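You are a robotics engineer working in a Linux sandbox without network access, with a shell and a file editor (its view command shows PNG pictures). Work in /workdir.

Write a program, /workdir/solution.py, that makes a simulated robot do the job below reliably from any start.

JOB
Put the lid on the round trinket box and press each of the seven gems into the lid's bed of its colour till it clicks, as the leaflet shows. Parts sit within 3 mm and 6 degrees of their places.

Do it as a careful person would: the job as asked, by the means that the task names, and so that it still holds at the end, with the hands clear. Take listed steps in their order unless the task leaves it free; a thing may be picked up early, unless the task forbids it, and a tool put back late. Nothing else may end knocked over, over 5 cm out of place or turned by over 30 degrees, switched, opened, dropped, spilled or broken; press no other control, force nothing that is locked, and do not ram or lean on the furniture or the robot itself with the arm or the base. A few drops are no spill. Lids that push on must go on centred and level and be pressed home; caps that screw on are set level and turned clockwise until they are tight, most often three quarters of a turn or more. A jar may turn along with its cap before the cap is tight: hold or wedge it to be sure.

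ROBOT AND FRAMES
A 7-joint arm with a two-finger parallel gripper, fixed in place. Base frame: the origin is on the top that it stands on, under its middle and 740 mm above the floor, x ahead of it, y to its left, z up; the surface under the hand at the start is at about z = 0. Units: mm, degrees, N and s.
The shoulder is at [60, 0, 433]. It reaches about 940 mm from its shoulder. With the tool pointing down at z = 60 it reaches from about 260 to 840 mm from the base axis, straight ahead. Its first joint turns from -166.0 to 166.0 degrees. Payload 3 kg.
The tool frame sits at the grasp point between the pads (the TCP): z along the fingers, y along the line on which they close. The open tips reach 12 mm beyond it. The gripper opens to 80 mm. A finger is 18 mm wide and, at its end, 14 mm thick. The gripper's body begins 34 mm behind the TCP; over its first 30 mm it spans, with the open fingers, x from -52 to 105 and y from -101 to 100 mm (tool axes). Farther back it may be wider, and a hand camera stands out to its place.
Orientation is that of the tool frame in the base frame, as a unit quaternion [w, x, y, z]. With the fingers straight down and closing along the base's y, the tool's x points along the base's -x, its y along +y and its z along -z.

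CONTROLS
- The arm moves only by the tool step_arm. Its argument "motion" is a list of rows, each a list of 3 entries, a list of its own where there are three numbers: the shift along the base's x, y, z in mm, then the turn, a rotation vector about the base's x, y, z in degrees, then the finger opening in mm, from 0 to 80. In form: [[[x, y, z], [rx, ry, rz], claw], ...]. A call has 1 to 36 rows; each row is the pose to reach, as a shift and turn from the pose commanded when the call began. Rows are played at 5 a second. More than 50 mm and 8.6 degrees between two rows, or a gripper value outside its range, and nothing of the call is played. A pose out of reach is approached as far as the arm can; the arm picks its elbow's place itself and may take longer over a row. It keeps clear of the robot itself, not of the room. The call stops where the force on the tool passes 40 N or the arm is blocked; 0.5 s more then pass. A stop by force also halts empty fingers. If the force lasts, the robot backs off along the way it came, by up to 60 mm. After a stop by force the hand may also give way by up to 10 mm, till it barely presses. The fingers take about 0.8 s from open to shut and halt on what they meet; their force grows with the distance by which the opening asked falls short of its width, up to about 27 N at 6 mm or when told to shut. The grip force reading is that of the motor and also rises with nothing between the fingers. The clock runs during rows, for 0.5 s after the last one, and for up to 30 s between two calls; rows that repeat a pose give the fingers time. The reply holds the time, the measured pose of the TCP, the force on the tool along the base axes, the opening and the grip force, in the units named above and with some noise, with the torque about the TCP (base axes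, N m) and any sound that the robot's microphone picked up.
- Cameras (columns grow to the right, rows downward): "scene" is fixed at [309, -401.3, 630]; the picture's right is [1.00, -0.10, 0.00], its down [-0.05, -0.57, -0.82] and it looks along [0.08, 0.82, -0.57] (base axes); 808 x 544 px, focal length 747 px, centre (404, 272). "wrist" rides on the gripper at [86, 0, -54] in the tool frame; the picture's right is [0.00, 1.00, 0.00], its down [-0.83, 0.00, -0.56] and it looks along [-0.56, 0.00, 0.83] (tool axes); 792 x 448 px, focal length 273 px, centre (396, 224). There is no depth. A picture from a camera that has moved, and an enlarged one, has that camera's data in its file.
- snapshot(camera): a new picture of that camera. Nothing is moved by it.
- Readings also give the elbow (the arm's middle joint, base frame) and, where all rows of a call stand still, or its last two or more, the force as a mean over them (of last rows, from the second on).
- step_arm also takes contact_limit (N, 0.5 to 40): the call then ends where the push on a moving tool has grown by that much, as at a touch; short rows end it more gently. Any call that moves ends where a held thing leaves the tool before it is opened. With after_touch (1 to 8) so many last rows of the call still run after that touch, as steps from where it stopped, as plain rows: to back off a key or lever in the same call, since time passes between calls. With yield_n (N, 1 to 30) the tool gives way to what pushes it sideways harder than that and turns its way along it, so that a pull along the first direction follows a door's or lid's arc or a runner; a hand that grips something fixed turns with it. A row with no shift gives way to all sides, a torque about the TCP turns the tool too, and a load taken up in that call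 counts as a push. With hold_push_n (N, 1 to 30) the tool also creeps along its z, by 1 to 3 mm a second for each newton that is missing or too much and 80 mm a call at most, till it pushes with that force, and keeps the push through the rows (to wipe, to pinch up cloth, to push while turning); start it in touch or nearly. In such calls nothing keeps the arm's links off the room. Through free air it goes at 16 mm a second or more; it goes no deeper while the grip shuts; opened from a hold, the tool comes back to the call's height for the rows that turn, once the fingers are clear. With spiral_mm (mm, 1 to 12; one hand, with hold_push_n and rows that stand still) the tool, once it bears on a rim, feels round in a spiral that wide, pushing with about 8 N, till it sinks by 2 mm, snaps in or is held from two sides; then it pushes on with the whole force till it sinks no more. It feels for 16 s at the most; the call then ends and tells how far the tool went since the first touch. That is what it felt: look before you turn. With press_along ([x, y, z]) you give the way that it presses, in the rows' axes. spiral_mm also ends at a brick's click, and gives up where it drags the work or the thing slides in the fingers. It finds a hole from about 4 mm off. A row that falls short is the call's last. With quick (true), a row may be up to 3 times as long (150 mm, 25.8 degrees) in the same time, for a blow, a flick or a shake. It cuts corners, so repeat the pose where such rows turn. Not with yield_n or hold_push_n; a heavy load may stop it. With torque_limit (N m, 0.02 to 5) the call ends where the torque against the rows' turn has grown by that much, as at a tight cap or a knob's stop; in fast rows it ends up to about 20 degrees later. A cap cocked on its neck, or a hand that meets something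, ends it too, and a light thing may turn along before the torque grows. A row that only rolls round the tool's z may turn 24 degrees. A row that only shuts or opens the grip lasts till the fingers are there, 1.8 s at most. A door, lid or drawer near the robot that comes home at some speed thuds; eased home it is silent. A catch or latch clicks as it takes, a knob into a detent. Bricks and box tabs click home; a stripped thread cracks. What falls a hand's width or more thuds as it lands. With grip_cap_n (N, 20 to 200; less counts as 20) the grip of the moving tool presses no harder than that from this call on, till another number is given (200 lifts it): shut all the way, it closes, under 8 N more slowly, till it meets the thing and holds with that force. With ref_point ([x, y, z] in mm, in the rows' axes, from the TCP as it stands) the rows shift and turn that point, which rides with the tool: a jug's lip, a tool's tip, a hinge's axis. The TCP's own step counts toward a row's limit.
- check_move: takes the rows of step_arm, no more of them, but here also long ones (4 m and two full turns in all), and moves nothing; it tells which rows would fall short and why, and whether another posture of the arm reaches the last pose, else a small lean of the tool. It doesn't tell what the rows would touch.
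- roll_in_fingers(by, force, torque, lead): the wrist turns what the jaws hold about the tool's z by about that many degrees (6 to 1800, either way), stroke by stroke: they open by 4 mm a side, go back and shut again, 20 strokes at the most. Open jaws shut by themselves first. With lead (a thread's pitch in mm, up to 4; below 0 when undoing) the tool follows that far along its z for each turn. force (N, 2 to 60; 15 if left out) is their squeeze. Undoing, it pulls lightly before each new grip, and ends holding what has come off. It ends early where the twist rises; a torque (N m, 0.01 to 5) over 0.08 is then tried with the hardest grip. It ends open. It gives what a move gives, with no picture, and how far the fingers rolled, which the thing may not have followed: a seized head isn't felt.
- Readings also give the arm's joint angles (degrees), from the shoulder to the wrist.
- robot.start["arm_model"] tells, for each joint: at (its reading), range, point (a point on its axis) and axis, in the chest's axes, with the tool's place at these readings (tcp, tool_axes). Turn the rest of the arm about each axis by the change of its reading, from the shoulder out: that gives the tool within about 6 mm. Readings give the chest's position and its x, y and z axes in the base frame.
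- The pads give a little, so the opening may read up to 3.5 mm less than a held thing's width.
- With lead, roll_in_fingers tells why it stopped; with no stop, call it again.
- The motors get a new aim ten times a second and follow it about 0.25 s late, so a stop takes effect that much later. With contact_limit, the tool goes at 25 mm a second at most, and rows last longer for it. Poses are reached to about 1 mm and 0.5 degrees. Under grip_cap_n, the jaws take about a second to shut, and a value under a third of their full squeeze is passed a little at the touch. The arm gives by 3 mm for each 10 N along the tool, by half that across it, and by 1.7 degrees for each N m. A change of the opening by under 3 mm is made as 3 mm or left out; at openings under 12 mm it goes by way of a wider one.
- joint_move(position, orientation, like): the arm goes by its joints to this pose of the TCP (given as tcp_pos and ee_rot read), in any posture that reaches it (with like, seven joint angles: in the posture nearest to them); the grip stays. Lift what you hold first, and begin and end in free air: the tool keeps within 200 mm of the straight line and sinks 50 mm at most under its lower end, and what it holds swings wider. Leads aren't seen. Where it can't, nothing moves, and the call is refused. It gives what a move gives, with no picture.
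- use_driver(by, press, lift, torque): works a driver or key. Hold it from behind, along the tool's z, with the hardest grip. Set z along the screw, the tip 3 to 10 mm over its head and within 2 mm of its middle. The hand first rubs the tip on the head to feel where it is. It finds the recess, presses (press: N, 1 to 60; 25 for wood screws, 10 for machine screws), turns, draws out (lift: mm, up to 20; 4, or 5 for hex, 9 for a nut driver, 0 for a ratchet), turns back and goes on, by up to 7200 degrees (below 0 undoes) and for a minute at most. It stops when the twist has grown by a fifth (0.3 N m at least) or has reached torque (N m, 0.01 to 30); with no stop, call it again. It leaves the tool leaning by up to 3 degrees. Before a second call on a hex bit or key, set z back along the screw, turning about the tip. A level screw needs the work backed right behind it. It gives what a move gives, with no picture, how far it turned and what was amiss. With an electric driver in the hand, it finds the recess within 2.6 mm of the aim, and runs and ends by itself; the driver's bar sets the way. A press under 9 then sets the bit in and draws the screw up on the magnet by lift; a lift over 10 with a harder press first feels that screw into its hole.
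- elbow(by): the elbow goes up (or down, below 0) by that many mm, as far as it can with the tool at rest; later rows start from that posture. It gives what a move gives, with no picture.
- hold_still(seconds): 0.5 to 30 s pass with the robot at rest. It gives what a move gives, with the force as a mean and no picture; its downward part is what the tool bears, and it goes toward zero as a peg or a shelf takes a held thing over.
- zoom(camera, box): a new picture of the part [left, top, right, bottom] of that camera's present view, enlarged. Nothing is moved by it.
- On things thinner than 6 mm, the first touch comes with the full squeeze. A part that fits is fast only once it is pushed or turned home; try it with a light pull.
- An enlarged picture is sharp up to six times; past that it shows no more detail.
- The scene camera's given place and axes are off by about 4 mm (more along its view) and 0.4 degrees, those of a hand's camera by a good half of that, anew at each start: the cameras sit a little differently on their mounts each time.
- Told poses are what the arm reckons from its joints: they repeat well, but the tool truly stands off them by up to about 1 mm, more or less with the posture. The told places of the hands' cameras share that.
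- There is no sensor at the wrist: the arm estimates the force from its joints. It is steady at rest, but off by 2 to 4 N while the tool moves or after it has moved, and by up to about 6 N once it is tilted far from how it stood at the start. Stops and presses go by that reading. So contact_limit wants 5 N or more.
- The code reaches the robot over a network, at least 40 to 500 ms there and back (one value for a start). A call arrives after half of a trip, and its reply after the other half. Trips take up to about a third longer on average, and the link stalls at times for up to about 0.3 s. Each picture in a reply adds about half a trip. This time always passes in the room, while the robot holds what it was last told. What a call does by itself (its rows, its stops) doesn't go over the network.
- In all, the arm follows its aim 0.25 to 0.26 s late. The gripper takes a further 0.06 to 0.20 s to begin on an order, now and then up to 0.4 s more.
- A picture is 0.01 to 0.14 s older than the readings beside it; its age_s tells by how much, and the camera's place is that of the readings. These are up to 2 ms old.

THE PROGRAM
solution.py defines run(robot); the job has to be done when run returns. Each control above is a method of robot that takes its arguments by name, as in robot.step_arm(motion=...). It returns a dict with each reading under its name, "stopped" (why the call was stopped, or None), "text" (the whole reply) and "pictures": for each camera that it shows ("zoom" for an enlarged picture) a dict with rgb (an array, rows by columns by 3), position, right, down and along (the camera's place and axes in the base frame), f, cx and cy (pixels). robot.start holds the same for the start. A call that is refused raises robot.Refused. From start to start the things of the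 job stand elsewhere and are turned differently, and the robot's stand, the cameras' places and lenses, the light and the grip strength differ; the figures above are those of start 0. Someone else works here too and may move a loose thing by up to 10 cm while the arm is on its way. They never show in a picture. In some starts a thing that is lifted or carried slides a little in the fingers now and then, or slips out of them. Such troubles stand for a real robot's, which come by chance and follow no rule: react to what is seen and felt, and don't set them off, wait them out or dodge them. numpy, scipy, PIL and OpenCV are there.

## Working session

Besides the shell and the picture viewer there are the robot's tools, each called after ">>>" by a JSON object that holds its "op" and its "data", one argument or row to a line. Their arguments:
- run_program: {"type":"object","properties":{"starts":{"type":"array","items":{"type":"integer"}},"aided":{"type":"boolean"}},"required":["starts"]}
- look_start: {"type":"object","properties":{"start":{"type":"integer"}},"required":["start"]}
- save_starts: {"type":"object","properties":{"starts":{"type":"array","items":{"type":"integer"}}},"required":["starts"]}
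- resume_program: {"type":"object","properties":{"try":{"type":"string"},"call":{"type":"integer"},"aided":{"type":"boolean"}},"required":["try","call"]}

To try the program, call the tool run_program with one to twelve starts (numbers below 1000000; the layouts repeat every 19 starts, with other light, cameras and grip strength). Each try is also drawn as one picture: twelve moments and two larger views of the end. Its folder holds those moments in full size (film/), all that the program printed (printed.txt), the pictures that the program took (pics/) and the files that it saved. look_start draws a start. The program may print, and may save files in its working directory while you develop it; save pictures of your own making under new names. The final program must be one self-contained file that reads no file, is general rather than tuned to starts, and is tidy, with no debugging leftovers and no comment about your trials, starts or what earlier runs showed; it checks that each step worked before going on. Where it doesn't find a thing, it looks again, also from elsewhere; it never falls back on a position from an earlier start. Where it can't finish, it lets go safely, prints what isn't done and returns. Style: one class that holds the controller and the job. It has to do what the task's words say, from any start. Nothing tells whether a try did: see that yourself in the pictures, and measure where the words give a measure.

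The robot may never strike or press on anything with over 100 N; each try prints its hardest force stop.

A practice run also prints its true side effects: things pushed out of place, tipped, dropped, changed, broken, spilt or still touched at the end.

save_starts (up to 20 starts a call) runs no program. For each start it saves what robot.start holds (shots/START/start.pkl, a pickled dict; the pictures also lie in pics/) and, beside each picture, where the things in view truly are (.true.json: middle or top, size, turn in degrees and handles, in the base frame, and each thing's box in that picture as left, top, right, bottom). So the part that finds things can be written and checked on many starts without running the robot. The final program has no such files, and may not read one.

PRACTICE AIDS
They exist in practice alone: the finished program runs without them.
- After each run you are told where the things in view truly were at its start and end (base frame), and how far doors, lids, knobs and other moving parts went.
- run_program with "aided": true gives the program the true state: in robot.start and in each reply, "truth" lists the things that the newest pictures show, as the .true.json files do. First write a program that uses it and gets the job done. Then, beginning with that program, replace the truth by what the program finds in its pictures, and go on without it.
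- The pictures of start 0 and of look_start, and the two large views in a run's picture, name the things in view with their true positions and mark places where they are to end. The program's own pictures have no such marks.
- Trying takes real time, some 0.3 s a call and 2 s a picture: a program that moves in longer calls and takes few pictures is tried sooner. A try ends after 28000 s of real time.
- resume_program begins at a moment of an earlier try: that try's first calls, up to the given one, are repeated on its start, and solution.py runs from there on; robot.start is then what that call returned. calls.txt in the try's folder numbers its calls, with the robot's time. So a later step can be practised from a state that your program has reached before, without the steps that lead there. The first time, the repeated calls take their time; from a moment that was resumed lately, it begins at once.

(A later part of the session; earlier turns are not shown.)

```bash
cd /workdir; cat dev/p5_lid.py dev/p6_gems.py dev/p7_job.py
```

```text
    # ---------------------------------------------------------------- taking and letting go

    def pick_up(self, grasp):
        """Lower the open fingers to the grasp and shut them; False if they met something on the way, or nothing there."""
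        if self.feel(grasp, 3.0) and gap_between(self.tool, grasp) > 2.5:
            return False
        if not self.grip(0):
            self.grip(0)
        return self.holding()

    def setbacks(self, grasps):
        """How often grasps like each of these have failed."""
        return sum((np.linalg.norm((grasps - failed)[:, :3, 3], axis=1) < 12)
                   & (np.linalg.norm(rotvec_of(grasps @ inverse(failed)), axis=1) < 18) for failed in self.failed_grasps)

    def holds_width(self, width):
        return self.holding() and abs(self.reading["grip_width"] + PAD_GIVE - width) < 2.5

    def let_go(self, spread=9.0):
        """Stop pushing, open the fingers and draw them back."""
        push = self.reading.get("mean force", self.reading["force"])[2]
        if push > 8:
            self.move(shifted(self.tool, UP * 0.3 * (push - 5)))
        if self.opening == 0:
            self.grip(min(80.0, max(self.reading["grip_width"] + spread, 24.0)))
        self.load = None
        self.move(shifted(self.tool, 10 * UP - 22 * self.tool[:3, 2]), 10.0)

    # ---------------------------------------------------------------- the lid

    def confirm_lid(self, freedom):
        """Check in one picture that the lid is where it is thought to be, and correct its pose."""
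        view = self.close_up(self.around(self.lid[:3, 3], 70))
        lid, share = self.fit(self.lid_edges, self.lid, [view], 2.5, freedom, brightness=0.1)
        self.note('confirm_lid', round(share, 2), (inverse(self.lid) @ lid)[:3, 3].round(1), rotvec_of(inverse(self.lid) @ lid).round(1))
        if share > 0.55:
            self.lid = lid
        return share > 0.55

    def lid_place(self):
        """Where the lid belongs: on the box, with the red bed toward the leaflet."""
        return level_pose(*self.box[:2, 3], LID_SEATED, bearing(self.row[:3, 0]))

    def take_lid(self):
        """Take the lid by its knob; gives its pose in the tool frame, or None."""
        holds = np.array([h["tool"] for h in LID_HOLDS])
        grasps, ends = self.lid @ holds, self.lid_place() @ holds
        room = np.minimum(self.clearance(grasps, 56, ["lid"]), self.clearance(shifted(grasps, UP * 50), 56, ["lid"]))
        outward = unit((self.lid[:3, 3] - SHOULDER) * [1, 1, 0])
        aside = outward * max(0.0, 300 - (self.lid[:3, 3] - SHOULDER) @ outward)
        cost = (np.minimum(self.strain(shifted(grasps, aside)), 20) + np.minimum(self.strain(ends), 3)
                + 0.2 * np.maximum(12 - room, 0) + [h["cost"] for h in LID_HOLDS] + self.setbacks(grasps))
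        best = np.argmin(np.where(room > 0, cost, np.inf))
        self.opening = 56.0
        self.note('take_lid', best, room[best], cost[best])
        if self.travel(shifted(grasps[best] @ pose(-75 * UP), 1.3 * aside)) and self.move(grasps[best] @ pose(-24 * UP), 15.0, 2):
            if not self.confirm_lid([3, 3, 0.3, 0.5, 0.5, 4]):
                return None
            if self.pick_up(self.lid @ holds[best]) and self.holds_width(2 * KNOB_RADIUS):
                return inverse(self.tool) @ self.lid
        self.failed_grasps.append(grasps[best])
        return None

    def lift_lid(self, held):
        """Raise the lid till it clears the box, moving toward the box if it starts far from it."""
        lid = self.tool @ held
        way = (self.box - lid)[:3, 3] * [1, 1, 0]
        self.move(shifted(self.tool, UP * 6), 3.0, 0)
        self.move(shifted(self.tool, unit(way) * np.clip(np.linalg.norm(way) - 145, 0, 60) + UP * max(0, LID_SEATED + 16 - lid[2, 3])), 12.0)

    def lay_lid(self, held):
        """Carry the lid over the box, measure both, lower it and press it home; False if that was not possible."""
        over = shifted(self.lid_place(), UP * 22) @ inverse(held)
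        self.play(self.arc(self.tool, over @ pose([-35, 0, 0]), 20.0), 2)
        if not self.holding():
            return False
        rim = self.close_up(self.around(self.box[:3, 3] + UP * BOX_HEIGHT, 80))
        box, share = self.fit(box_edges, self.box, [rim], 3.0, [1.5, 1.5, 0.1, 0.1, 0.1, 0.1])
        self.note('box', round(share, 2), (box - self.box)[:3, 3].round(1))
        self.lid, self.load = self.tool @ held, None
        if share < 0.6 or not self.confirm_lid([1.5, 1.5, 1.5, 2, 2, 3]):
            return False
        self.box = box if gap_between(box, self.box) > 1.5 else self.box
        home = self.lid_place() @ inverse(self.lid) @ self.tool
        self.move(shifted(home, UP * 14), 10.0, 3)
        self.feel(shifted(home, -UP * 6), 1.5)
        self.note('lid touch', (self.tool - home)[:3, 3].round(1))
        if self.holding() and self.tool[2, 3] > home[2, 3] + 3:
            self.push(15, spiral_mm=6)
        if not self.holding() or abs(self.tool[2, 3] - home[2, 3]) > 3.5:
            return False
        self.push(22)
        return True

    def lay_lid_aside(self, held):
        """Lay the lid flat on the bare table."""
        self.lid, self.load = None, apply(held, LID_BODY)
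        self.lift_lid(held)
        for spot in self.free_spots()[:40:4]:
            ends = pose(spot + UP * LID_HEIGHT, turn(np.outer(np.arange(0, 360, 10), UP))) @ inverse(held)
            end = ends[np.argmin(self.strain(ends) + angle_between(ends[:, :3, 0], self.tool[:3, 0]) / 200)]
            if not self.holding() or self.travel(shifted(end, UP * (LID_SEATED + 5))):
                break
        if self.holding():
            self.feel(shifted(self.tool, -UP * ((self.tool @ held)[2, 3] - LID_HEIGHT + 4)), 4.0)

    def close_box(self):
        """Get the lid onto the box, wherever either has got to; True once it is seen to be on."""
        for _ in range(8):
            if not self.locate_lid():
                return False
            self.note('lid at', self.lid[:3, 3].round(1), rotvec_of(self.lid).round(1))
            if self.lid_is_on() and self.lid_pressed:
                return True
            held, in_doubt = self.take_lid(), False
            if held is not None:
                self.load = apply(held, LID_BODY)
                self.lift_lid(held)
                self.lid_pressed = self.holding() and angle_between(held[:3, 2], -UP) < 6 and self.lay_lid(held)
                in_doubt = self.holding() and not self.lid_pressed
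                if in_doubt:
                    self.lay_lid_aside(held)
                lid = self.tool @ held
                self.lid = self.lid_place() if self.lid_pressed else level_pose(*lid[:2, 3], min(lid[2, 3], 45), bearing(lid[:3, 0]))
            self.let_go(28.0)
            if in_doubt:
                self.locate_box()
        return False

    # ---------------------------------------------------------------- taking a gem

    def find_gem(self, colour, near):
        """Look for a gem where it was last known to be, then ever further afield; at last go by an unsure sighting."""
        places = [near, self.row[:3, 3], self.box[:3, 3]] + list(apply(self.row, [
            (-20, -180, 0), (-250, -200, 0), (140, -10, 0), (140, -180, 0), (-360, -10, 0), (-90, 50, 0)]))
        for place in places + places[:3]:
            if colour not in self.gems:
                self.survey(place * [1, 1, 0], 160)
        if colour not in self.gems and colour in self.guesses:
            self.gems[colour] = self.guesses[colour]
        return colour in self.gems

    def settled(self, colour):
        """The gem's pose, laid square if it all but rests on its base or a flat side."""
        frame, middle = self.gems[colour], pose(self.middle_of(colour))
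        faces = np.vstack([-UP, shape_of(colour)["sides"]]) @ frame[:3, :3].T
        error = swing(faces[faces[:, 2].argmin()], -UP)
        return middle @ pose(rotation=turn(error)) @ inverse(middle) @ frame if np.linalg.norm(error) < 6 else frame

    def confirm_gem(self, colour):
        """Check in one picture that the gem lies where it is thought to, and correct its pose."""
        middle = self.middle_of(colour)
        view = self.close_up(self.around(middle, 25))
        frame, share = self.fit(partial(gem_edges, shape_of(colour)), self.gems[colour], [view], 2.0,
                                [2, 2, 0.05, 0.1, 0.1, 5], pose(middle))
        self.note('confirm_gem', colour, round(share, 2), (frame - self.gems[colour])[:3, 3].round(1))
        if share > 0.55:
            self.gems[colour] = frame
        return share > 0.55 or colour in self.guesses

    @staticmethod
    def rest_costs(shape, holds):
        """For each hold and lean: how poorly the gem would come to rest, and the height at which to let go."""
        down = -tool_axes(0.0, *LEANS.T)[:, 2]
        gravity = np.einsum("nij,lj->nli", holds[:, :3, :3], down)
        gem_depth = (gravity @ shape["skin"].T).max(2) - np.einsum("nli,ni->nl", gravity, holds[:, :3, 3])
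        hand_depth = (np.vstack([grid(*box.T) for box in hand_boxes(30.0)]) @ down.T + np.repeat([0.5, 5.0], 32)[:, None]).max(0)
        fall = np.maximum(hand_depth - gem_depth, 0)
        foot = (unit(gravity * [1, 1, 0]) @ (shape["outline"](-1.0) - 0.55 * shape["middle"]).T).max(2)
        tipping = angle_between(gravity, -UP) / np.degrees(np.arctan2(np.maximum(foot, 6), 7.0))
        askew = np.degrees(np.arccos(np.clip((gravity @ shape["sides"].T).max(2), -1, 1)))
        cost = np.where(tipping < 0.75, 80 * tipping, 150 + askew) + 3 * fall + np.abs(LEANS) @ [0.2, 0.6]
        return np.where(fall < 8, cost, np.inf), gem_depth + fall

    def pinches(self, colour):
        """Holds that only pinch the gem's middle, from any side, and leave it to turn in the fingers."""
        gem, middle = self.gems[colour], self.middle_of(colour)
        skin = apply(gem, shape_of(colour)["skin"]) - middle
        floor = max(skin[:, 2].min(), self.ground(middle) - middle[2] + 0.5)
        holds = []
        for axes in tool_axes(*grid(np.arange(0, 360, 10), [-20, -10, 0, 15, 30, 45], [-7, 0, 7]).T):
            spread = skin @ axes[:, 1]
            corner = np.abs(axes[2, :2]) @ [9, np.ptp(spread) / 2 + 19]
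            depth = min(5.0, (floor + corner + 1.2) / axes[2, 2])
            pinch = hold(axes[:, 1], axes[:, 2], middle + axes[:, 1] * (spread.min() + spread.max()) / 2,
                         depth, np.ptp(spread), 170 - 12 * depth + np.ptp(spread))
            holds += [dict(pinch, tool=inverse(gem) @ pinch["tool"])] if depth > -1 else []
        return holds

    def hold_options(self, colour):
        """Holds with what each costs, for seating the gem or else standing it up; some come at it askew."""
        shape, gem = shape_of(colour), self.gems[colour]
        regular = [h for h in shape["holds"] if (gem @ h["tool"])[2, 2] < -0.55]
        holds = regular + self.pinches(colour)
        tools = np.array([h["tool"] for h in holds])
        seating = np.where([h["seats"] for h in holds], 0.0, np.inf)
        if shape is DROP:
            seating += 25 * self.strain(self.lid @ BEDS[colour] @ tools)
        purpose = np.minimum(seating, 90 + self.rest_costs(shape, tools)[0].min(1))
        return [dict(h, grasp=h["tool"] @ PADS @ pose(rotation=turn([skew, 0, 0])) @ inverse(PADS), seats=seating[i] < np.inf,
                     cost=h["cost"] + purpose[i] + 2.5 * abs(skew))
                for i, h in enumerate(holds) for skew in ((0, 7, -7, 14, -14) if i < len(regular) and not h["sink"] else (0,))]

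    def choose_hold(self, colour):
        """The best hold that the arm can reach and that there is room for; or None."""
        options = self.hold_options(colour)
        grasps = self.gems[colour] @ np.array([option["grasp"] for option in options])
        slant, roll = angle_between(grasps[:, :3, 2], -UP), np.abs(90 - angle_between(grasps[:, :3, 1], UP))
        cost = np.array([option["cost"] for option in options]) + 0.2 * slant + 0.6 * roll
        cost += 25 * np.maximum(self.strain(grasps), self.strain(grasps @ pose(-40 * UP))) + np.where(roll < 26, 0, np.inf)
        cost += 70 * self.setbacks(grasps)
        best, least = None, np.inf
        for i in np.argsort(cost):
            if cost[i] >= least:
                break
            opening = options[i]["width"] + 9
            if self.clearance(grasps[i:i + 1], opening, [colour])[0] > 0.4:
                way = np.concatenate([grasps[i] @ pose(-np.outer([0, 6, 14, 26, 40], UP)), shifted(grasps[i], np.outer([12, 25], UP))])
                room = self.clearance(way, opening, [colour]).min()
                total = cost[i] + 12 * max(0.0, 3 - room - options[i]["sink"])
                if room > 0.4 and total < least:
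                    best, least = options[i], total
                    self.info = f"cost {total:.0f} room {room:.1f} width {best['width']:.1f} sink {best['sink']} slant {slant[i]:.0f} roll {roll[i]:.0f} seats {best['seats']}"
        return best

    def take_gem(self, colour, choice):
        """Take a gem and lift it clear; gives its pose in the tool frame, or None."""
        self.opening = choice["width"] + 9
        if not self.travel(self.gems[colour] @ choice["grasp"] @ pose(-40 * UP)):
            self.failed_grasps.append(self.gems[colour] @ choice["grasp"])
            return None
        if not self.confirm_gem(colour):
            return None
        grasp = self.gems[colour] @ choice["grasp"]
        self.move(grasp @ pose(-20 * UP), 10.0)
        if not self.pick_up(shifted(grasp, -UP * choice["sink"])):
            self.note('missed', (self.tool - grasp)[:3, 3].round(1))
            self.failed_grasps.append(grasp)
            self.let_go()
            return None
        self.note('took', (self.tool - grasp)[:3, 3].round(1))
        gem = self.gems.pop(colour)
        held = shifted(inverse(choice["tool"]), (inverse(self.tool) @ grasp)[:3, 3] * [1, 0, 1])
        if choice["sink"] and self.holds_width(GEM_WIDTH):
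            # Squeezed from end to end, a lying teardrop may roll up onto its tip.
            standing = turn(swing(gem[:3, 1], -UP)) @ gem[:3, :3]
            held = inverse(self.tool) @ pose(gem[:3, 3] + 9.2 * UP, standing)
            held[1, 3] = 0.0
        self.load = apply(held, shape_of(colour)["skin"])
        self.move(shifted(self.tool, UP * 25), 8.0)
        return held

    # ---------------------------------------------------------------- putting a gem down to take it anew

    def free_spots(self):
        """Places on the bare table before the box with room to turn the hand, the best first."""
        spots = apply(self.row, grid(np.arange(-340, 111, 15), np.arange(-210, -139, 10), [0]))
        points = np.vstack([self.obstacles(())[0]] + [apply(board, board_border(0, 0)) for board in self.boards])
        gap = np.linalg.norm((spots[:, None] - points[points[:, 2] < 150])[..., :2], axis=2).min(1)
        bare = np.nanmean([self.sample(view, self.likeness(view, "wood"), spots[:, None] + ring(60, 0, 12)) for view in self.overviews]
                          + [np.full((len(spots), 12), 0.5)], (0, 2))
        score = np.minimum(gap, 135) + 150 * bare - 0.3 * np.abs(np.linalg.norm((spots - SHOULDER)[:, :2], axis=1) - 530)
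        return spots[np.argsort(-score)]

    def put_down(self, colour, held):
        """Lower the gem onto the bare table, upright if the hand can lean far enough."""
        costs, heights = self.rest_costs(shape_of(colour), inverse(held)[None])
        lean, height = LEANS[costs.argmin()], heights[0, costs.argmin()]
        for spot in self.free_spots()[:40:4]:
            ends = pose(spot + UP * height, tool_axes(np.arange(0, 360, 10), *lean))
            gems = ends @ held
            upright = gems[0, 2, 2] > 0.6
            facing = bearing(gems[:, :3, 1 if upright else 2]) - bearing(spot - SHOULDER)
            awkward = np.abs(wrap(2 * (facing - 135))) / 4 if upright else np.abs(wrap(facing - 200))
            cost = 0.5 * awkward + 60 * self.strain(ends) + 10 * np.maximum(12 - self.clearance(shifted(ends, UP * 14), 36), 0)
            self.note('put_down', spot.round(), lean, round(costs.min()), cost.argmin() * 10, np.round(cost.min()), 'tilt', round(angle_between(gems[0, :3, 2], UP)))
            if cost.min() < np.inf and self.travel(shifted(ends[cost.argmin()], UP * 14)) or not self.holding():
                break
        if self.holding():
            self.feel(shifted(self.tool, -UP * max(0, self.tool[2, 3] - height + 3)), 2.0)
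            self.note('set', round(self.tool[2, 3] - height, 1))

    # ---------------------------------------------------------------- seating a gem

    def gem_in_hand(self, colour, held):
        """Measure how the gem sits in the fingers; None if that cannot be made out."""
        shape = shape_of(colour)
        view = self.close_up(self.around(apply(self.tool @ held, shape["middle"]), 25), at_load=True)
        sight = view["tool"] @ pose(PADS[:3, 3], turn(swing(UP, PADS[:3, 3] - self.told_mount[:3, 3])))
        fits = []
        for tilt, (x, z) in itertools.product((0, 14, -14), ((0, 0), (0, 2.5), (0, -2.5), (3, 0), (-3, 0))):
            start = view["tool"] @ PADS @ pose([x, 0, z], turn([0, tilt, 0])) @ inverse(PADS) @ held
            frame, share = self.fit(partial(gem_edges, shape), start, [view], 2.0, [2, 0.5, 0.2, 2, 4, 2], sight)
            fits.append((share - 0.015 * np.hypot(x, z) - 0.004 * abs(tilt), inverse(view["tool"]) @ frame))
            if fits[0][0] > 0.7:
                break
        share, found = max(fits, key=lambda f: f[0])
        self.note('in hand', round(fits[0][0], 2), round(share, 2), (found - held)[:3, 3].round(1), rotvec_of(found @ inverse(held)).round(1))
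        return found if share > 0.5 else None

    def seat_pose(self, colour, held):
        """The tool's pose with the gem home in its bed; the round gem may be turned any way."""
        turns = np.arange(0, 360, 360 if shape_of(colour) is DROP else 3)
        homes = self.lid @ BEDS[colour] @ pose(rotation=turn(np.outer(turns, UP))) @ inverse(held)
        return homes[np.argmin(angle_between(homes[:, :3, 0], self.tool[:3, 0]) + 200 * self.strain(homes))]

    def clicked(self):
        return any("snap" in sound or "click" in sound for sound in self.sounds)

    def push_in(self, home):
        """Lower the gem into its bed, feeling for it if need be, and push; True if it went in."""
        self.sounds = []
        self.move(shifted(home, UP * (BED_DEPTH + 3)), 10.0, 3)
        if self.holding():
            self.feel(shifted(home, -UP * 3), 1.0)
        self.note('touch', (self.tool - home)[:3, 3].round(1))
        if self.holding() and not self.clicked() and self.tool[2, 3] > home[2, 3] + 3.0:
            self.push(20, spiral_mm=4)
            self.note('spiral', (self.tool - home)[:3, 3].round(1))
        if self.holding() and not self.clicked() and self.tool[2, 3] < home[2, 3] + 3.0:
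            self.push(25)
            self.note('push', (self.tool - home)[:3, 3].round(1))
        return self.clicked() or self.holding() and self.tool[2, 3] < home[2, 3] + 1.5

    def seat_gem(self, colour, held):
        """Bring the gem over its bed, measure both and push it in; True if it went in."""
        for _ in range(4):
            if not self.holding() or not self.travel(shifted(self.seat_pose(colour, held), UP * 32)):
                break
            if not self.confirm_lid([3, 3, 0.05, 0.1, 0.1, 4]):
                if self.locate_lid() and self.lid_is_on():
                    continue
                break
            held = self.gem_in_hand(colour, held)
            if held is None or angle_between(held[:3, 2], -UP) > 9 or held[2, 3] < FINGERTIP + 2.5:
                break
            if self.push_in(self.seat_pose(colour, held)):
                return True
            self.move(shifted(self.tool, UP * 12), 4.0)
        return False

    def lies_in_bed(self, colour):
        """True if the loose gem has dropped square into its own bed."""
        off = inverse(self.lid @ BEDS[colour]) @ self.gems[colour]
        askew = np.linalg.norm(rotvec_of(off)) if shape_of(colour) is DROP else angle_between(off[:3, 2], UP)
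        return np.hypot(*apply(off, shape_of(colour)["middle"])[:2] - shape_of(colour)["middle"][:2]) < 2 and off[2, 3] < BED_DEPTH and askew < 10

    def press_gem(self, colour):
        """Press on a gem that sits in its bed, with the shut fingertips; True if it clicks or is home."""
        ends = self.lid @ BEDS[colour] @ pose([0, 0.6 * shape_of(colour)["middle"][1], GEM_HEIGHT + FINGERTIP],
                                              tool_axes(np.arange(0.0, 360.0, 30.0)))
        end = ends[np.argmin(self.strain(ends) + np.maximum(2 - self.clearance(ends, 0, [colour]), 0))]
        self.sounds, height = [], np.inf
        self.grip(0)
        if self.travel(shifted(end, UP * 14)) and self.feel(shifted(end, -UP * 3), 2.0):
            self.note('press touch', (self.tool - end)[:3, 3].round(1))
            self.push(30)
            height = self.tool[2, 3] - end[2, 3]
            self.note('press', (self.tool - end)[:3, 3].round(1))
        self.move(shifted(self.tool, UP * 35), 10.0)
        self.grip(40)
        return self.clicked() or height < 0.5

    def set_gem(self, colour):
        """Get one gem into its bed, however it lies and whatever befalls it on the way."""
        near, pressed = self.row[:3, 3], False
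        for _ in range(20):
            if not (self.lid_is_on() or self.close_box()) or not self.find_gem(colour, near):
                return False
            near, self.gems[colour] = self.middle_of(colour), self.settled(colour)
            pressed = not pressed and self.lies_in_bed(colour)
            if pressed:
                self.note('== press', desc(colour, self.gems[colour]))
                done = self.press_gem(colour)
            else:
                choice = self.choose_hold(colour)
                self.note('==', desc(colour, self.gems[colour]), None if choice is None else self.info)
                if choice is None:
                    return False
                held = self.take_gem(colour, choice)
                done = held is not None and choice["seats"] and self.holds_width(GEM_WIDTH) and self.seat_gem(colour, held)
                if held is not None:
                    if self.holding() and not done:
                        self.put_down(colour, held)
                    near = apply(self.tool @ held, shape_of(colour)["middle"])
                    near[2] = self.ground(near) + 8
                    self.let_go()
                    if done and not self.clicked():
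                        done = self.press_gem(colour)
            self.gems.pop(colour, None)
            self.guesses.pop(colour, None)
            if done:
                self.seated.append(colour)
                return True
            self.examine([near])
        return False

    # ---------------------------------------------------------------- the job

    def in_bed(self, colour, views):
        """True if the views show the gem sitting square in its bed."""
        bed = self.lid @ BEDS[colour]
        frame, share = max((self.fit(partial(seated_edges, colour), shifted(bed, UP * z), views, 1.5, [1, 1, 2, 3, 3, 2])
                            for z in (0, 2)), key=lambda f: f[1])
        self.note('in_bed', colour, round(share, 2), (inverse(bed) @ frame)[:3, 3].round(1), rotvec_of(inverse(bed) @ frame).round(1))
        return share > 0.5 and gap_between(frame, bed) < 3 and angle_between(frame[:3, 2], bed[:3, 2]) < 6

    def check_work(self):
        """Look the lid over; a gem that is not seen in its bed no longer counts as seated."""
        if not self.locate_lid():
            return
        for colour in list(self.seated):
            place = apply(self.lid @ BEDS[colour], shape_of(colour)["middle"])
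            self.in_bed(colour, [self.close_up(self.around(place, 25))])

    def release(self):
        """Set down whatever is still held, and take the hand clear."""
        if self.holding():
            self.feel(shifted(self.tool, -UP * (self.tool[2, 3] - 10)), 4.0)
            self.let_go(20.0)
        self.load = None
        self.move(self.eased(shifted(self.tool, UP * max(0, 200 - self.tool[2, 3]))))

    def work(self):
        if not (self.find_workplace() and self.locate_box() and self.close_box()):
            return
        self.survey(self.row[:3, 3], 160)
        self.dump('state.pkl')
        for _ in range(1):
            for colour in ORDER:
                if colour not in self.seated:
                    self.set_gem(colour)
            self.check_work()
            if len(self.seated) == len(ORDER):
                return

    def run(self):
        self.work()
        self.release()
        undone = [] if self.lid is not None and self.lid_is_on() else ["the lid is not on the box"]
        undone += [f"the {colour} gem is not in its bed" for colour in ORDER if colour not in self.seated]
        print("Not done: " + "; ".join(undone) + "." if undone else "The lid is on and all seven gems are in their beds.")


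def run(robot):
    JewelBox(robot).run()
```

```bash
cd /workdir; cat dev/x_common.py dev/x_cfg.py dev/x_drop.py dev/x_peek.py dev/off2.py dev/ed.py dev/show.sh dev/build.sh
```

```text
import pickle, time, json
_OUT=[]
def _note(j,*a):
    r=j.reading
    if not _OUT: _OUT.append(open('notes.txt','w'))
    print(f"[{r['time_s']:.0f} #{getattr(j.robot,'n',0)}]",*a,'| F',np.round(r.get('mean force',r['force'])).astype(int).tolist(),'w',r['grip_width'],(r['stopped'] or '')[:50],r.get('heard',''),flush=True,file=_OUT[0])
JewelBox.note=_note
def desc(c,G):
    return f"{c} {apply(G,shape_of(c)['middle']).round(1)} tilt {angle_between(G[:3,2],UP):.0f} low {apply(G,shape_of(c)['skin'])[:,2].min():.1f}"
def dump(j,name):
    d={k:v for k,v in j.__dict__.items() if k not in('robot','overviews') and not callable(v)}
    d['overviews']=[{k:v[k] for k in ('rgb','f','centre','told','camera','tool','blockers')} for v in j.overviews]
    pickle.dump(d,open(name,'wb'))
JewelBox.dump=dump
class Logged:
    def __init__(s,robot,limit=2500,hook=None): s.r=robot; s.start=robot.start; s.Refused=robot.Refused; s.n=0; s.f=open('log.txt','w'); s.limit=limit; s.hook=hook; s.truth={}
    def raw(s,name,**k):
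        r=getattr(s.r,name)(**k); s.n+=1
        a={x:(y if x!='motion' else (len(y),np.round(y[-1][0]).tolist(),np.round(y[-1][1]).tolist(),y[-1][2])) for x,y in k.items()}
        for t in r.get('truth') or []:
            if 'gem' in t['name'] and 'board' not in t['name'] or 'trinket' in t['name']:
                v=(t['centre'],t.get('yaw'),t.get('tilt'))
                if s.truth.get(t['name'])!=v: print('   TRUTH',t['name'],*v,file=s.f)
                s.truth[t['name']]=v
        if 'tcp_pos' in r and name not in('zoom','snapshot'):
            w,x,y,z=r['ee_rot']; T=pose(r['tcp_pos'],Rotation.from_quat([x,y,z,w]).as_matrix())
            print(s.n,r['time_s'],name,a,'->',r['tcp_pos'],'pol',JewelBox.polar(T)[[0,1,3,4,5]].round().astype(int).tolist(),'q',np.round(r['joint angles']).astype(int).tolist(),'w',r['grip_width'],'F',r['force'],(r['stopped'] or '')[:60],'REACH' if 'out of reach' in r['text'] else '',r.get('heard',''),file=s.f,flush=True)
            if r['time_s']>s.limit: raise RuntimeError('too long')
        else: print(s.n,name,file=s.f)
        return r
    def __getattr__(s,name):
        def call(**k):
            return (s.hook and name=='step_arm' and s.hook(s,k)) or s.raw(name,**k)
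        return call
def guarded(f):
    import traceback
    try: f()
    except Exception as e:
        t=traceback.extract_tb(e.__traceback__); print('EXC',repr(e)[:150],[(x.name,x.lineno) for x in t[1:9]])
def run(robot):
    guarded(JewelBox(Logged(robot)).run)
DROPS=dict(lid=2,gem=6,lid_zone=(20,125),gem_zone=(0,75),p_lid=1,p_gem=0.6,limit=1700)
# practice only: drops what is carried, to exercise the recoveries
def run(robot):
    rng=np.random.default_rng(int(abs(robot.start['pictures']['scene']['rgb'].astype(int).sum()))%100000)
    left=dict(lid=DROPS['lid'],gem=DROPS['gem'])
    def hook(s,k):
        rows=k['motion']
        if not j.holding() or len(k)>1 or len(rows)<4 or rows[-1][2]!=0: return None
        kind='lid' if j.reading['grip_width']>25.5 and not j.lid_is_on() else 'gem'
        if left[kind]<=0: return None
        P=j.tool[:3,3]+np.array([r[0] for r in rows]); d=np.linalg.norm((P-j.box[:3,3])[:,:2],axis=1)
        lo,hi=DROPS[kind+'_zone']
        ok=np.nonzero((d>=lo)&(d<hi)&(P[:,2]>72))[0]
        if not len(ok) or rng.random()>DROPS['p_'+kind]: return None
        i=int(rng.choice(ok)); left[kind]-=1
        s.raw('step_arm',motion=rows[:i+1]+[rows[i]])
        w=j.reading['grip_width']+8
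        s.raw('step_arm',motion=[[[0,0,0],[0,0,0],w]]*3)
        j.take_reading(s.raw('step_arm',motion=[[[0,0,8],[0,0,0],w],[[0,0,16],[0,0,0],w]]))
        r=s.raw('step_arm',motion=[[[0,0,0],[0,0,0],0]]*3)
        j.note('#### DROPPED',kind,P[i].round(),'d',round(d[i])); j.dump(f'drop_{s.n}.pkl')
        return dict(r,stopped='the held thing left the tool')
    j=JewelBox(Logged(robot,DROPS.get('limit',2500),hook)); guarded(j.run)
def load(robot,run,name='state.pkl'):
    if 'wrist' not in robot.start.get('pictures',{}):
        robot.start=dict(robot.start,pictures=robot.snapshot(camera='wrist')['pictures'])
    j=JewelBox(robot)
    d=pickle.load(open(f'/workdir/runs/{run}/{name}','rb'))
    for k in ('reading','tool','opening','sounds'): d.pop(k)
    j.__dict__.update(d); return j
import pickle, json, glob, numpy as np, cv2, time
D='/workdir/dev/'
exec(''.join(open(f).read() for f in [D+'p0_head.py',D+'p0b_models.py']+sorted(glob.glob(D+'p[1-9]_*.py'))+[D+'x_common.py']))
np.set_printoptions(precision=2,suppress=True,linewidth=200)
JewelBox.note=lambda j,*a: print('   ',*a)
def load(run,name='state.pkl'):
    j=JewelBox.__new__(JewelBox); j.failed_grasps=[]; j.__dict__.update(pickle.load(open(f'/workdir/runs/{run}/{name}','rb'))); return j
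def view(j,run,n,width=80.,**k):
    f=glob.glob(f'/workdir/runs/{run}/pics/{n:03d}_*.json')[0]; d=json.load(open(f))
    d['rgb']=cv2.imread(f[:-4]+'png')[...,::-1].copy(); j.reading=dict(j.reading,grip_width=width)
    return j.view_of(d,**k)
def draw(j,v,edges,F,col=(0,255,255),im=None):
    im=v['rgb'].copy() if im is None else im
    P,_=edges(apply(inverse(F),v['camera'][:3,3]))
    for p in j.pixels(v,apply(F,P)): cv2.circle(im,tuple(np.round(p*16).astype(int)),24,col,-1,cv2.LINE_AA,4)
    return im
def picmap(run):
    calls=[int(l.split()[0]) for l in open(f'/workdir/runs/{run}/log.txt') if l.split()[1:2]==['zoom']]
    pics=sorted(int(f.split('/')[-1].split('_')[0]) for f in glob.glob(f'/workdir/runs/{run}/pics/*_zoom.json'))
    return dict(zip(calls,pics))
def views_before(j,run,call,k=3,**kw):
    m=picmap(run); return [view(j,run,m[c],**kw) for c in sorted(c for c in m if c<=call)[-k:]]
def montage(ims,cols,W,out='/workdir/view/m.png'):
    ims=[cv2.resize(np.ascontiguousarray(i),(W,int(i.shape[0]*W/i.shape[1])),interpolation=cv2.INTER_AREA) for i in ims]
    H=max(i.shape[0] for i in ims); ims=[np.pad(i,((0,H-i.shape[0]),(0,0),(0,0))) for i in ims]
    while len(ims)%cols: ims.append(ims[0]*0)
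    cv2.imwrite(out,np.vstack([np.hstack(ims[i:i+cols]) for i in range(0,len(ims),cols)])[...,::-1])
def sub(f,a,b,n=1):
    s=open(f).read(); assert s.count(a)>=1,(f,a); open(f,'w').write(s.replace(a,b) if n==0 else s.replace(a,b,n))
def between(f,a,b,new):
    s=open(f).read(); i=s.index(a); k=s.index(b,i) if b else len(s); open(f,'w').write(s[:i]+new+s[k:])
# usage: show.sh run_start pattern
cut -c1-${3:-170} /workdir/runs/$1/notes.txt | grep -E "$2" | sed 's/| F.*//'
cd /workdir; cat dev/p0_head.py dev/p0b_models.py dev/p[1-9]_*.py "$@" > solution.py; python -m py_compile solution.py; rm -rf __pycache__
```

```bash
cd /workdir; for s in 3 5 12; do echo "=== $s"; sh dev/show.sh 023_start$s "DROP|==|STOP|missed|press" 200; done
```

```text
=== 3
[58 #36] #### DROPPED lid [ 197. -434.   98.] d 22 
[59 #36] STOP [ 197. -434.  113.] [] 
[90 #55] #### DROPPED lid [ 179. -488.   99.] d 35 
[92 #55] STOP [ 179. -488.  114.] [] 
[230 #133] == yellow [ 163.5 -598.1   14.1] tilt 0 low 6.6 cost 23 room 3.3 width 16.5 sink 0.0 slant 7 roll 7 seats True 
[248 #143] #### DROPPED gem [ 168. -496.  108.] d 47 
[249 #143] STOP [ 168. -496.  123.] [] 
[262 #151] == press yellow [ 170.  -491.7   65.9] tilt 0 low 58.4 
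[271 #154] press touch [-0.  -0.2  1.7] 
[273 #155] press [ 0.6 -0.5  0.4] 
[277 #157] == orange [ 213.1 -582.3   14. ] tilt 0 low 6.5 cost 26 room 2.8 width 16.5 sink 0.0 slant 7 roll 7 seats True 
[292 #167] #### DROPPED gem [ 215. -496.  107.] d 47 
[294 #167] STOP [ 215. -496.  123.] [] 
[310 #176] == press orange [ 212.6 -491.5   66.1] tilt 0 low 58.6 
[321 #180] press touch [ 0.2 -0.7  1.8] 
[323 #181] press [-0.1 -1.2  0.4] 
[327 #183] == red [ 282.4 -673.8   14.1] tilt 0 low 6.6 cost 18 room 5.3 width 16.5 sink 0.0 slant 0 roll 0 seats True 
[346 #194] #### DROPPED gem [ 240. -463.  107.] d 49 
[347 #194] STOP [ 240. -464.  123.] [] 
[361 #202] == red [ 236.6 -462.8   68.1] tilt 0 low 60.6 cost 0 room 5.1 width 16.5 sink 0.0 slant 0 roll 0 seats True 
[376 #211] #### DROPPED gem [ 242. -463.  104.] d 51 
[378 #211] STOP [ 241. -464.  120.] [] 
[391 #219] == red [ 236.4 -463.    68. ] tilt 0 low 60.5 cost 0 room 5.0 width 16.5 sink 0.0 slant 0 roll 0 seats True 
[407 #229] #### DROPPED gem [ 238. -455.  106.] d 47 
[409 #229] STOP [ 238. -456.  122.] [] 
[423 #237] == press red [ 233.5 -455.5   65.9] tilt 0 low 58.4 
[430 #240] press touch [ 0.5 -0.2  1.4] 
[431 #241] STOP [ 236. -455.   84.] ['stopped in row 3: the force on the tool passed its limit at 40 N (the readings are from after the stop); the commanded pose is now the measured one'] 
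[431 #241] press [ 0.7 -0.1  0.2] 
[434 #243] == purple [ 137.5 -712.7   14.1] tilt 0 low 6.6 cost 1 room 6.6 width 16.5 sink 0.0 slant 0 roll 0 seats True 
[454 #254] #### DROPPED gem [ 213. -444.  118.] d 24 
[455 #254] STOP [ 213. -444.  135.] [] 
[468 #262] == purple [ 212.2 -448.8   68.2] tilt 0 low 60.7 cost 240 room 1.5 width 22.8 sink 0.0 slant 0 roll 0 seats False 
[483 #270] == purple [ 212.2 -448.6   68.2] tilt 0 low 60.7 cost 242 room 1.4 width 22.8 sink 0.0 slant 0 roll 0 seats False 
[500 #278] == purple [ 212.2 -448.6   68.3] tilt 0 low 60.8 cost 242 room 1.4 width 22.8 sink 0.0 slant 0 roll 0 seats False 
[518 #286] == purple [ 212.2 -448.7   68.1] tilt 0 low 60.6 cost 241 room 1.5 width 22.8 sink 0.0 slant 0 roll 0 seats False 
[535 #294] == purple [ 212.2 -448.7   68. ] tilt 0 low 60.5 cost 242 room 1.4 width 22.8 sink 0.0 slant 0 roll 0 seats False 
[552 #302] == purple [ 212.2 -448.8   68.1] tilt 0 low 60.6 cost 240 room 1.5 width 22.8 sink 0.0 slant 0 roll 0 seats False 
[570 #310] == purple [ 212.1 -448.6   68.1] tilt 0 low 60.6 cost 243 room 1.4 width 22.8 sink 0.0 slant 0 roll 0 seats False 
[587 #318] == purple [ 212.3 -448.7   68.1] tilt 0 low 60.6 cost 241 room 1.5 width 22.8 sink 0.0 slant 0 roll 0 seats False 
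[604 #326] == purple [ 212.2 -448.7   68. ] tilt 0 low 60.5 cost 241 room 1.5 width 22.8 sink 0.0 slant 0 roll 0 seats False 
[621 #334] == purple [ 212.1 -448.7   68.2] tilt 0 low 60.7 cost 242 room 1.4 width 22.8 sink 0.0 slant 0 roll 0 seats False 
[638 #342] == purple [ 212.2 -448.7   68.3] tilt 0 low 60.8 cost 241 room 1.5 width 22.8 sink 0.0 slant 0 roll 0 seats False 
[656 #350] == purple [ 212.2 -448.8   68. ] tilt 0 low 60.5 cost 242 room 1.4 width 22.8 sink 0.0 slant 0 roll 0 seats False 
[673 #358] == purple [ 212.2 -448.8   68.1] tilt 0 low 60.6 cost 241 room 1.5 width 22.8 sink 0.0 slant 0 roll 0 seats False 
[690 #366] == purple [ 212.2 -448.8   68.1] tilt 0 low 60.6 cost 241 room 1.5 width 22.8 sink 0.0 slant 0 roll 0 seats False 
[707 #374] == purple [ 212.2 -448.6   68.2] tilt 0 low 60.7 cost 242 room 1.4 width 22.8 sink 0.0 slant 0 roll 0 seats False 
[724 #382] == purple [ 212.4 -448.7   68.1] tilt 0 low 60.6 cost 241 room 1.5 width 22.8 sink 0.0 slant 0 roll 0 seats False 
[742 #390] == purple [ 212.2 -448.7   68.1] tilt 0 low 60.6 cost 242 room 1.4 width 22.8 sink 0.0 slant 0 roll 0 seats False 
[759 #398] == purple [ 212.2 -448.9   68.1] tilt 0 low 60.6 cost 241 room 1.5 width 22.8 sink 0.0 slant 0 roll 0 seats False 
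[776 #406] == purple [ 212.1 -448.6   68.2] tilt 0 low 60.7 cost 242 room 1.4 width 22.8 sink 0.0 slant 0 roll 0 seats False 
[793 #414] == blue [ 123.4 -596.1   14.2] tilt 0 low 6.7 cost 19 room 6.0 width 16.5 sink 0.0 slant 0 roll 0 seats True 
[822 #430] == green [ 260.1 -617.4   14. ] tilt 0 low 6.5 cost 0 room 3.9 width 16.5 sink 0.0 slant 0 roll 0 seats True 
[847 #445] == pink [ 120.6 -670.9   14.2] tilt 0 low 6.7 cost 0 room 6.7 width 16.5 sink 0.0 slant 0 roll 0 seats True 
=== 5
[65 #36] #### DROPPED lid [ 264. -398.   98.] d 25 
[67 #36] STOP [ 264. -397.  114.] [] 
[105 #57] #### DROPPED lid [ 234. -438.   98.] d 34 
[106 #57] STOP [ 234. -438.  115.] [] 
[262 #134] == yellow [ 242.5 -682.9    9.6] tilt 45 low 0.3 cost 220 room 0.7 width 26.4 sink 0.0 slant 12 roll 4 seats False 
[300 #151] == yellow [  37.6 -516.3    8. ] tilt 0 low 0.5 cost 0 room 6.5 width 16.5 sink 0.0 slant 0 roll 0 seats True 
[322 #162] #### DROPPED gem [ 217. -445.  106.] d 47 
[324 #162] STOP [ 217. -444.  122.] [] 
[338 #170] == press yellow [ 219.3 -441.    65.7] tilt 0 low 58.2 
[351 #174] press touch [-0.2  0.1  1.1] 
[352 #175] STOP [ 218. -443.   84.] ['stopped in row 3: the force on the tool passed its limit at 40 N (the readings are from after the stop); the commanded pose is now the measured one'] 
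[352 #175] press [-0.3 -0.   0.4] 
[355 #177] == orange [ 323.  -646.9   13.7] tilt 0 low 6.2 cost 28 room 3.0 width 16.5 sink 0.0 slant 7 roll 7 seats True 
[390 #194] == red [ 300.1 -557.3   14. ] tilt 0 low 6.5 cost 23 room 3.2 width 16.5 sink 0.0 slant 7 roll 7 seats True 
[411 #207] #### DROPPED gem [ 288. -405.   81.] d 48 
[413 #207] STOP [ 288. -405.   96.] [] 
[429 #216] == press red [ 283.1 -405.3   65.7] tilt 0 low 58.2 
[438 #219] press touch [ 0.3 -0.7  1.1] 
[440 #220] press [ 0.4 -1.1 -0.3] 
[444 #222] == purple [ 338.5 -596.6   13.7] tilt 0 low 6.2 cost 0 room 6.2 width 16.5 sink 0.0 slant 0 roll 0 seats True 
[460 #232] #### DROPPED gem [ 272. -384.  106.] d 38 
[461 #232] STOP [ 309. -495.  122.] [] 
[479 #241] == purple [ 307.6 -491.4    7.5] tilt 0 low 0.0 cost 161 room 0.8 width 26.4 sink 0.0 slant 30 roll 0 seats False 
[524 #263] == purple [ 248.  -489.1    7.9] tilt 0 low 0.4 cost 157 room 1.1 width 26.4 sink 0.0 slant 30 roll 0 seats False 
[542 #271] STOP [  83. -521.   40.] ['stopped in row 9: the held thing left the tool; the commanded pose is now the measured one'] 
[585 #291] == purple [  76.4 -419.1    6.8] tilt 90 low 0.3 cost 247 room 3.3 width 15.5 sink 0.0 slant 5 roll 0 seats False 
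[622 #309] == purple [  40.4 -521.3    7. ] tilt 90 low 0.5 cost 182 room 1.7 width 24.8 sink 1.4 slant 20 roll 0 seats False 
[637 #316] STOP [  41. -521.   29.] ['stopped in row 13: the held thing left the tool; the commanded pose is now the measured one'] 
[682 #337] == purple [  61.  -391.3    7.3] tilt 90 low 0.8 cost 183 room 2.0 width 24.8 sink 1.4 slant 20 roll 0 seats False 
[722 #355] == purple [  36.8 -520.5    7.8] tilt 0 low 0.3 cost 0 room 6.3 width 16.5 sink 0.0 slant 0 roll 0 seats True 
[744 #366] #### DROPPED gem [ 253. -378.  118.] d 29 
[746 #366] STOP [ 254. -378.  134.] [] 
[870 #424] == purple [ 406.  -288.4    7.8] tilt 0 low 0.3 None 
[870 #424] == blue [ 163.7 -655.8   13.8] tilt 0 low 6.3 cost 0 room 6.2 width 16.5 sink 0.0 slant 0 roll 0 seats True 
[905 #440] == green [ 205.3 -643.4   13.9] tilt 0 low 6.4 cost 9 room 6.4 width 16.5 sink 0.0 slant 0 roll 0 seats True 
[937 #456] == pink [ 185.  -573.1   13.9] tilt 0 low 6.4 cost 0 room 6.4 width 16.5 sink 0.0 slant 0 roll 0 seats True 
[957 #469] #### DROPPED gem [ 241. -404.  103.] d 0 
[958 #469] STOP [ 241. -404.  119.] [] 
[974 #478] == pink [ 240.9 -405.    85.3] tilt 179 low 77.2 cost 324 room 0.8 width 16.5 sink 0.0 slant 1 roll 0 seats False 
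[989 #487] #### DROPPED gem [ 240. -404.  108.] d 0 
[990 #487] STOP [ 240. -404.  124.] [] 
[1004 #495] == pink [ 240.9 -404.9   85.4] tilt 179 low 77.3 cost 323 room 0.9 width 16.5 sink 0.0 slant 1 roll 0 seats False 
[1043 #512] == pink [  34.8 -504.2    7.8] tilt 0 low 0.3 cost 0 room 6.3 width 16.5 sink 0.0 slant 0 roll 0 seats True 
=== 12
[65 #36] #### DROPPED lid [349. 178.  98.] d 99 
[67 #36] STOP [348. 178. 114.] [] 
[99 #57] #### DROPPED lid [332. 184.  98.] d 116 
[100 #57] STOP [331. 184. 115.] [] 
[300 #161] == yellow [631.5 238.4  14.2] tilt 0 low 6.7 cost 0 room 6.7 width 16.5 sink 0.0 slant 0 roll 0 seats True 
[315 #171] #### DROPPED gem [490. 160. 107.] d 47 
[317 #171] STOP [489. 160. 122.] [] 
[330 #179] == press yellow [485.9 161.9  65.9] tilt 0 low 58.4 
[338 #182] press touch [ 0.3 -0.   1.5] 
[339 #183] STOP [488. 162.  84.] ['stopped in row 6: the force on the tool passed its limit at 41 N (the readings are from after the stop); the commanded pose is now the measured one'] 
[339 #183] press [0.8 0.7 0.4] 
[342 #185] == orange [603.8 105.3  14. ] tilt 0 low 6.5 cost 15 room 6.5 width 16.5 sink 0.0 slant 0 roll 0 seats True 
[363 #199] #### DROPPED gem [489. 207.  90.] d 47 
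[364 #199] STOP [489. 207. 106.] [] 
[381 #209] == press orange [485.8 204.3  66. ] tilt 0 low 58.5 
[388 #212] press touch [0.5 0.5 1.8] 
[390 #213] press [0.4 0.7 0.2] 
[394 #215] == red [690.7  61.2  14. ] tilt 0 low 6.5 cost 0 room 6.5 width 16.5 sink 0.0 slant 0 roll 0 seats True 
[410 #225] #### DROPPED gem [465. 224. 106.] d 44 
[412 #225] STOP [466. 224. 123.] [] 
[426 #233] == red [465.8 219.5  67.8] tilt 0 low 60.3 cost 0 room 4.8 width 16.5 sink 0.0 slant 0 roll 0 seats True 
[452 #248] == purple [584.4 168.   13.9] tilt 0 low 6.4 cost 15 room 6.4 width 16.5 sink 0.0 slant 0 roll 0 seats True 
[470 #258] #### DROPPED gem [482. 199. 118.] d 37 
[472 #258] STOP [482. 199. 134.] [] 
[508 #278] == purple [510.8 184.4  67.1] tilt 90 low 60.6 cost 164 room 5.3 width 26.4 sink 0.0 slant 54 roll 25 seats False 
[527 #287] == purple [510.9 184.6  66.9] tilt 90 low 60.5 cost 164 room 5.1 width 26.4 sink 0.0 slant 54 roll 25 seats False 
[547 #296] == purple [510.8 184.6  67. ] tilt 90 low 60.6 cost 164 room 5.2 width 26.4 sink 0.0 slant 54 roll 25 seats False 
[566 #305] == purple [510.8 184.5  67. ] tilt 90 low 60.5 cost 164 room 5.2 width 26.4 sink 0.0 slant 54 roll 25 seats False 
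[586 #314] == purple [510.8 184.5  66.8] tilt 90 low 60.3 cost 164 room 5.0 width 26.4 sink 0.0 slant 54 roll 25 seats False 
[602 #324] #### DROPPED gem [520. 163.  96.] d 73 
[604 #324] STOP [520. 163. 112.] [] 
[644 #347] == purple [513.9  92.9   6.9] tilt 90 low 0.4 cost 270 room 1.5 width 24.8 sink 1.4 slant 10 roll 0 seats False 
[673 #363] == purple [542.7 -56.3   6.8] tilt 90 low 0.3 cost 185 room 1.5 width 24.8 sink 1.4 slant 20 roll 0 seats False 
[705 #379] == purple [539.  -58.2   8. ] tilt 0 low 0.5 cost 0 room 6.5 width 16.5 sink 0.0 slant 0 roll 0 seats True 
[733 #394] #### DROPPED gem [408. 207.  83.] d 48 
[735 #394] STOP [408. 206.  99.] [] 
[749 #403] == press purple [412.3 204.2  65.7] tilt 0 low 58.2 
[758 #406] press touch [0.5 0.4 1.7] 
[760 #407] press [0.7 0.5 0.3] 
[764 #409] == blue [620.4  51.4   8.2] tilt 0 low 0.7 cost 28 room 0.7 width 16.5 sink 0.0 slant 0 roll 0 seats True 
[791 #425] == green [644.2 188.6  14.1] tilt 0 low 6.6 cost 0 room 6.6 width 16.5 sink 0.0 slant 0 roll 0 seats True 
[816 #440] == pink [732.4 110.5  10.9] tilt 30 low 0.7 cost 75 room 2.1 width 16.5 sink 0.0 slant 22 roll 10 seats True 
[830 #447] STOP [586. 164. 128.] ['stopped in row 12: the held thing left the tool; the commanded pose is now the measured one'] 
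[866 #468] == pink [672.5 319.7   9.1] tilt 90 low 0.6 None 
```

```bash
cd /workdir; sh dev/show.sh 023_start3 "." 200 | sed -n '/#262\]/,/#278\]/p'; sh dev/show.sh 023_start12 "." 200 | sed -n '/#258\]/,/#296\]/p'; grep -n "snap\|click" runs/023_start3/log.txt | cut -c1-260 | head -12; grep -E "^(240|241|154|155) " runs/023_start3/log.txt | cut -c1-330
```

```text
[468 #262] recognised purple [ 212.2 -448.8   68.2] tilt 0 low 60.7 0.76 13 3 [ 212. -449.   69.] 
[468 #262] == purple [ 212.2 -448.8   68.2] tilt 0 low 60.7 cost 240 room 1.5 width 22.8 sink 0.0 slant 0 roll 0 seats False 
[472 #264] confirm_gem purple 0.41 [-0.  -0.1  0. ] 
[483 #270] recognised purple [ 212.2 -448.6   68.2] tilt 0 low 60.7 0.74 13 3 [ 212. -449.   68.] 
[483 #270] == purple [ 212.2 -448.6   68.2] tilt 0 low 60.7 cost 242 room 1.4 width 22.8 sink 0.0 slant 0 roll 0 seats False 
[490 #272] confirm_gem purple 0.41 [-0.1 -0.  -0. ] 
[500 #278] recognised purple [ 212.2 -448.6   68.3] tilt 0 low 60.7 0.74 13 3 [ 212. -449.   68.] 
[470 #258] #### DROPPED gem [482. 199. 118.] d 37 
[472 #258] STOP [482. 199. 134.] [] 
[486 #266] recognised False 0.0 1 3 [485. 203.  69.] 
[508 #278] recognised purple [510.8 184.4  67.1] tilt 90 low 60.6 0.92 13 3 [508. 184.  70.] 
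[508 #278] == purple [510.8 184.4  67.1] tilt 90 low 60.6 cost 164 room 5.3 width 26.4 sink 0.0 slant 54 roll 25 seats False 
[515 #281] confirm_gem purple 0.52 [ 0.4  0.8 -0. ] 
[527 #287] recognised purple [510.9 184.6  66.9] tilt 90 low 60.4 0.92 13 3 [511. 184.  67.] 
[527 #287] == purple [510.9 184.6  66.9] tilt 90 low 60.5 cost 164 room 5.1 width 26.4 sink 0.0 slant 54 roll 25 seats False 
[533 #289] confirm_gem purple 0.54 [ 0.1  0.4 -0. ] 
[547 #296] recognised purple [510.8 184.6  67. ] tilt 90 low 60.5 0.92 13 3 [511. 185.  67.] 
13:4 snapshot
17:8 snapshot
181:155 273.4 step_arm {'motion': (8, [0.0, 0.0, 0.0], [0.0, -0.0, 0.0], 0.0), 'hold_push_n': 30} -> [169.9, -493.9, 84.5] pol [-77, 506, -87, 0, 0] q [-74, 35, -3, 132, 7, 14, 38] w 0.0 F [0.2, 9.6, 32.1]   snap
212:181 323.4 step_arm {'motion': (8, [0.0, 0.0, 0.0], [0.0, -0.0, -0.0], 0.0), 'hold_push_n': 30} -> [213.4, -494.6, 84.5] pol [-73, 518, -63, 0, 0] q [-53, 38, -15, 128, 31, 18, -5] w 0.0 F [-1.0, 7.2, 28.9]   snap
283:241 431.0 step_arm {'motion': (8, [0.0, 0.0, 0.0], [-0.0, 0.0, 0.0], 0.0), 'hold_push_n': 30} -> [236.3, -455.3, 84.3] pol [-69, 488, -66, 0, 0] q [-51, 35, -13, 134, 31, 14, -1] w 0.0 F [-1.0, 1.5, 5.8] stopped in row 3: the force on the tool passed its l
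485:427 817.9 step_arm {'motion': (8, [0.0, 0.0, 0.0], [-0.0, -0.0, -0.0], 0.0), 'hold_push_n': 25} -> [168.0, -413.9, 76.7] pol [-75, 428, 135, -2, 0] q [-85, 32, 3, 144, -33, 3, -154] w 15.2 F [-1.8, 6.7, 23.6]   snap
508:442 842.8 step_arm {'motion': (8, [0.0, 0.0, 0.0], [0.0, 0.0, -0.0], 0.0), 'hold_push_n': 25} -> [144.7, -454.8, 74.1] pol [-79, 463, 18, 0, 0] q [-74, 34, -3, 139, 12, 8, -72] w 15.2 F [-0.4, 7.2, 25.1]   snap
533:457 867.8 step_arm {'motion': (8, [0.0, 0.0, 0.0], [0.0, -0.0, -0.0], 0.0), 'hold_push_n': 25} -> [191.2, -455.5, 97.8] pol [-74, 474, -56, 1, 0] q [-53, 32, -15, 137, 31, 15, -12] w 15.5 F [-2.3, 7.4, 27.0]   snap
154 271.2 step_arm {'motion': (10, [1.0, -0.0, -17.0], [-0.0, -0.0, -0.0], 0.0), 'contact_limit': 7} -> [169.3, -493.6, 85.8] pol [-78, 506, -87, 0, 0] q [-74, 35, -3, 132, 6, 14, 38] w 0.0 F [-0.2, -0.7, 2.2] stopped in row 9: the force on the tool changed by as much a  
155 273.4 step_arm {'motion': (8, [0.0, 0.0, 0.0], [0.0, -0.0, 0.0], 0.0), 'hold_push_n': 30} -> [169.9, -493.9, 84.5] pol [-77, 506, -87, 0, 0] q [-74, 35, -3, 132, 7, 14, 38] w 0.0 F [0.2, 9.6, 32.1]   snap
240 429.9 step_arm {'motion': (10, [0.0, -0.0, -18.0], [-0.0, -0.0, -0.0], 0.0), 'contact_limit': 7} -> [236.1, -455.4, 85.5] pol [-69, 488, -66, 0, 0] q [-51, 35, -13, 134, 30, 14, -1] w 0.0 F [1.1, -0.1, 1.1] stopped in row 9: the force on the tool changed by as much a  
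241 431.0 step_arm {'motion': (8, [0.0, 0.0, 0.0], [-0.0, 0.0, 0.0], 0.0), 'hold_push_n': 30} -> [236.3, -455.3, 84.3] pol [-69, 488, -66, 0, 0] q [-51, 35, -13, 134, 31, 14, -1] w 0.0 F [-1.0, 1.5, 5.8] stopped in row 3: the force on the tool passed its limit at   snap
```

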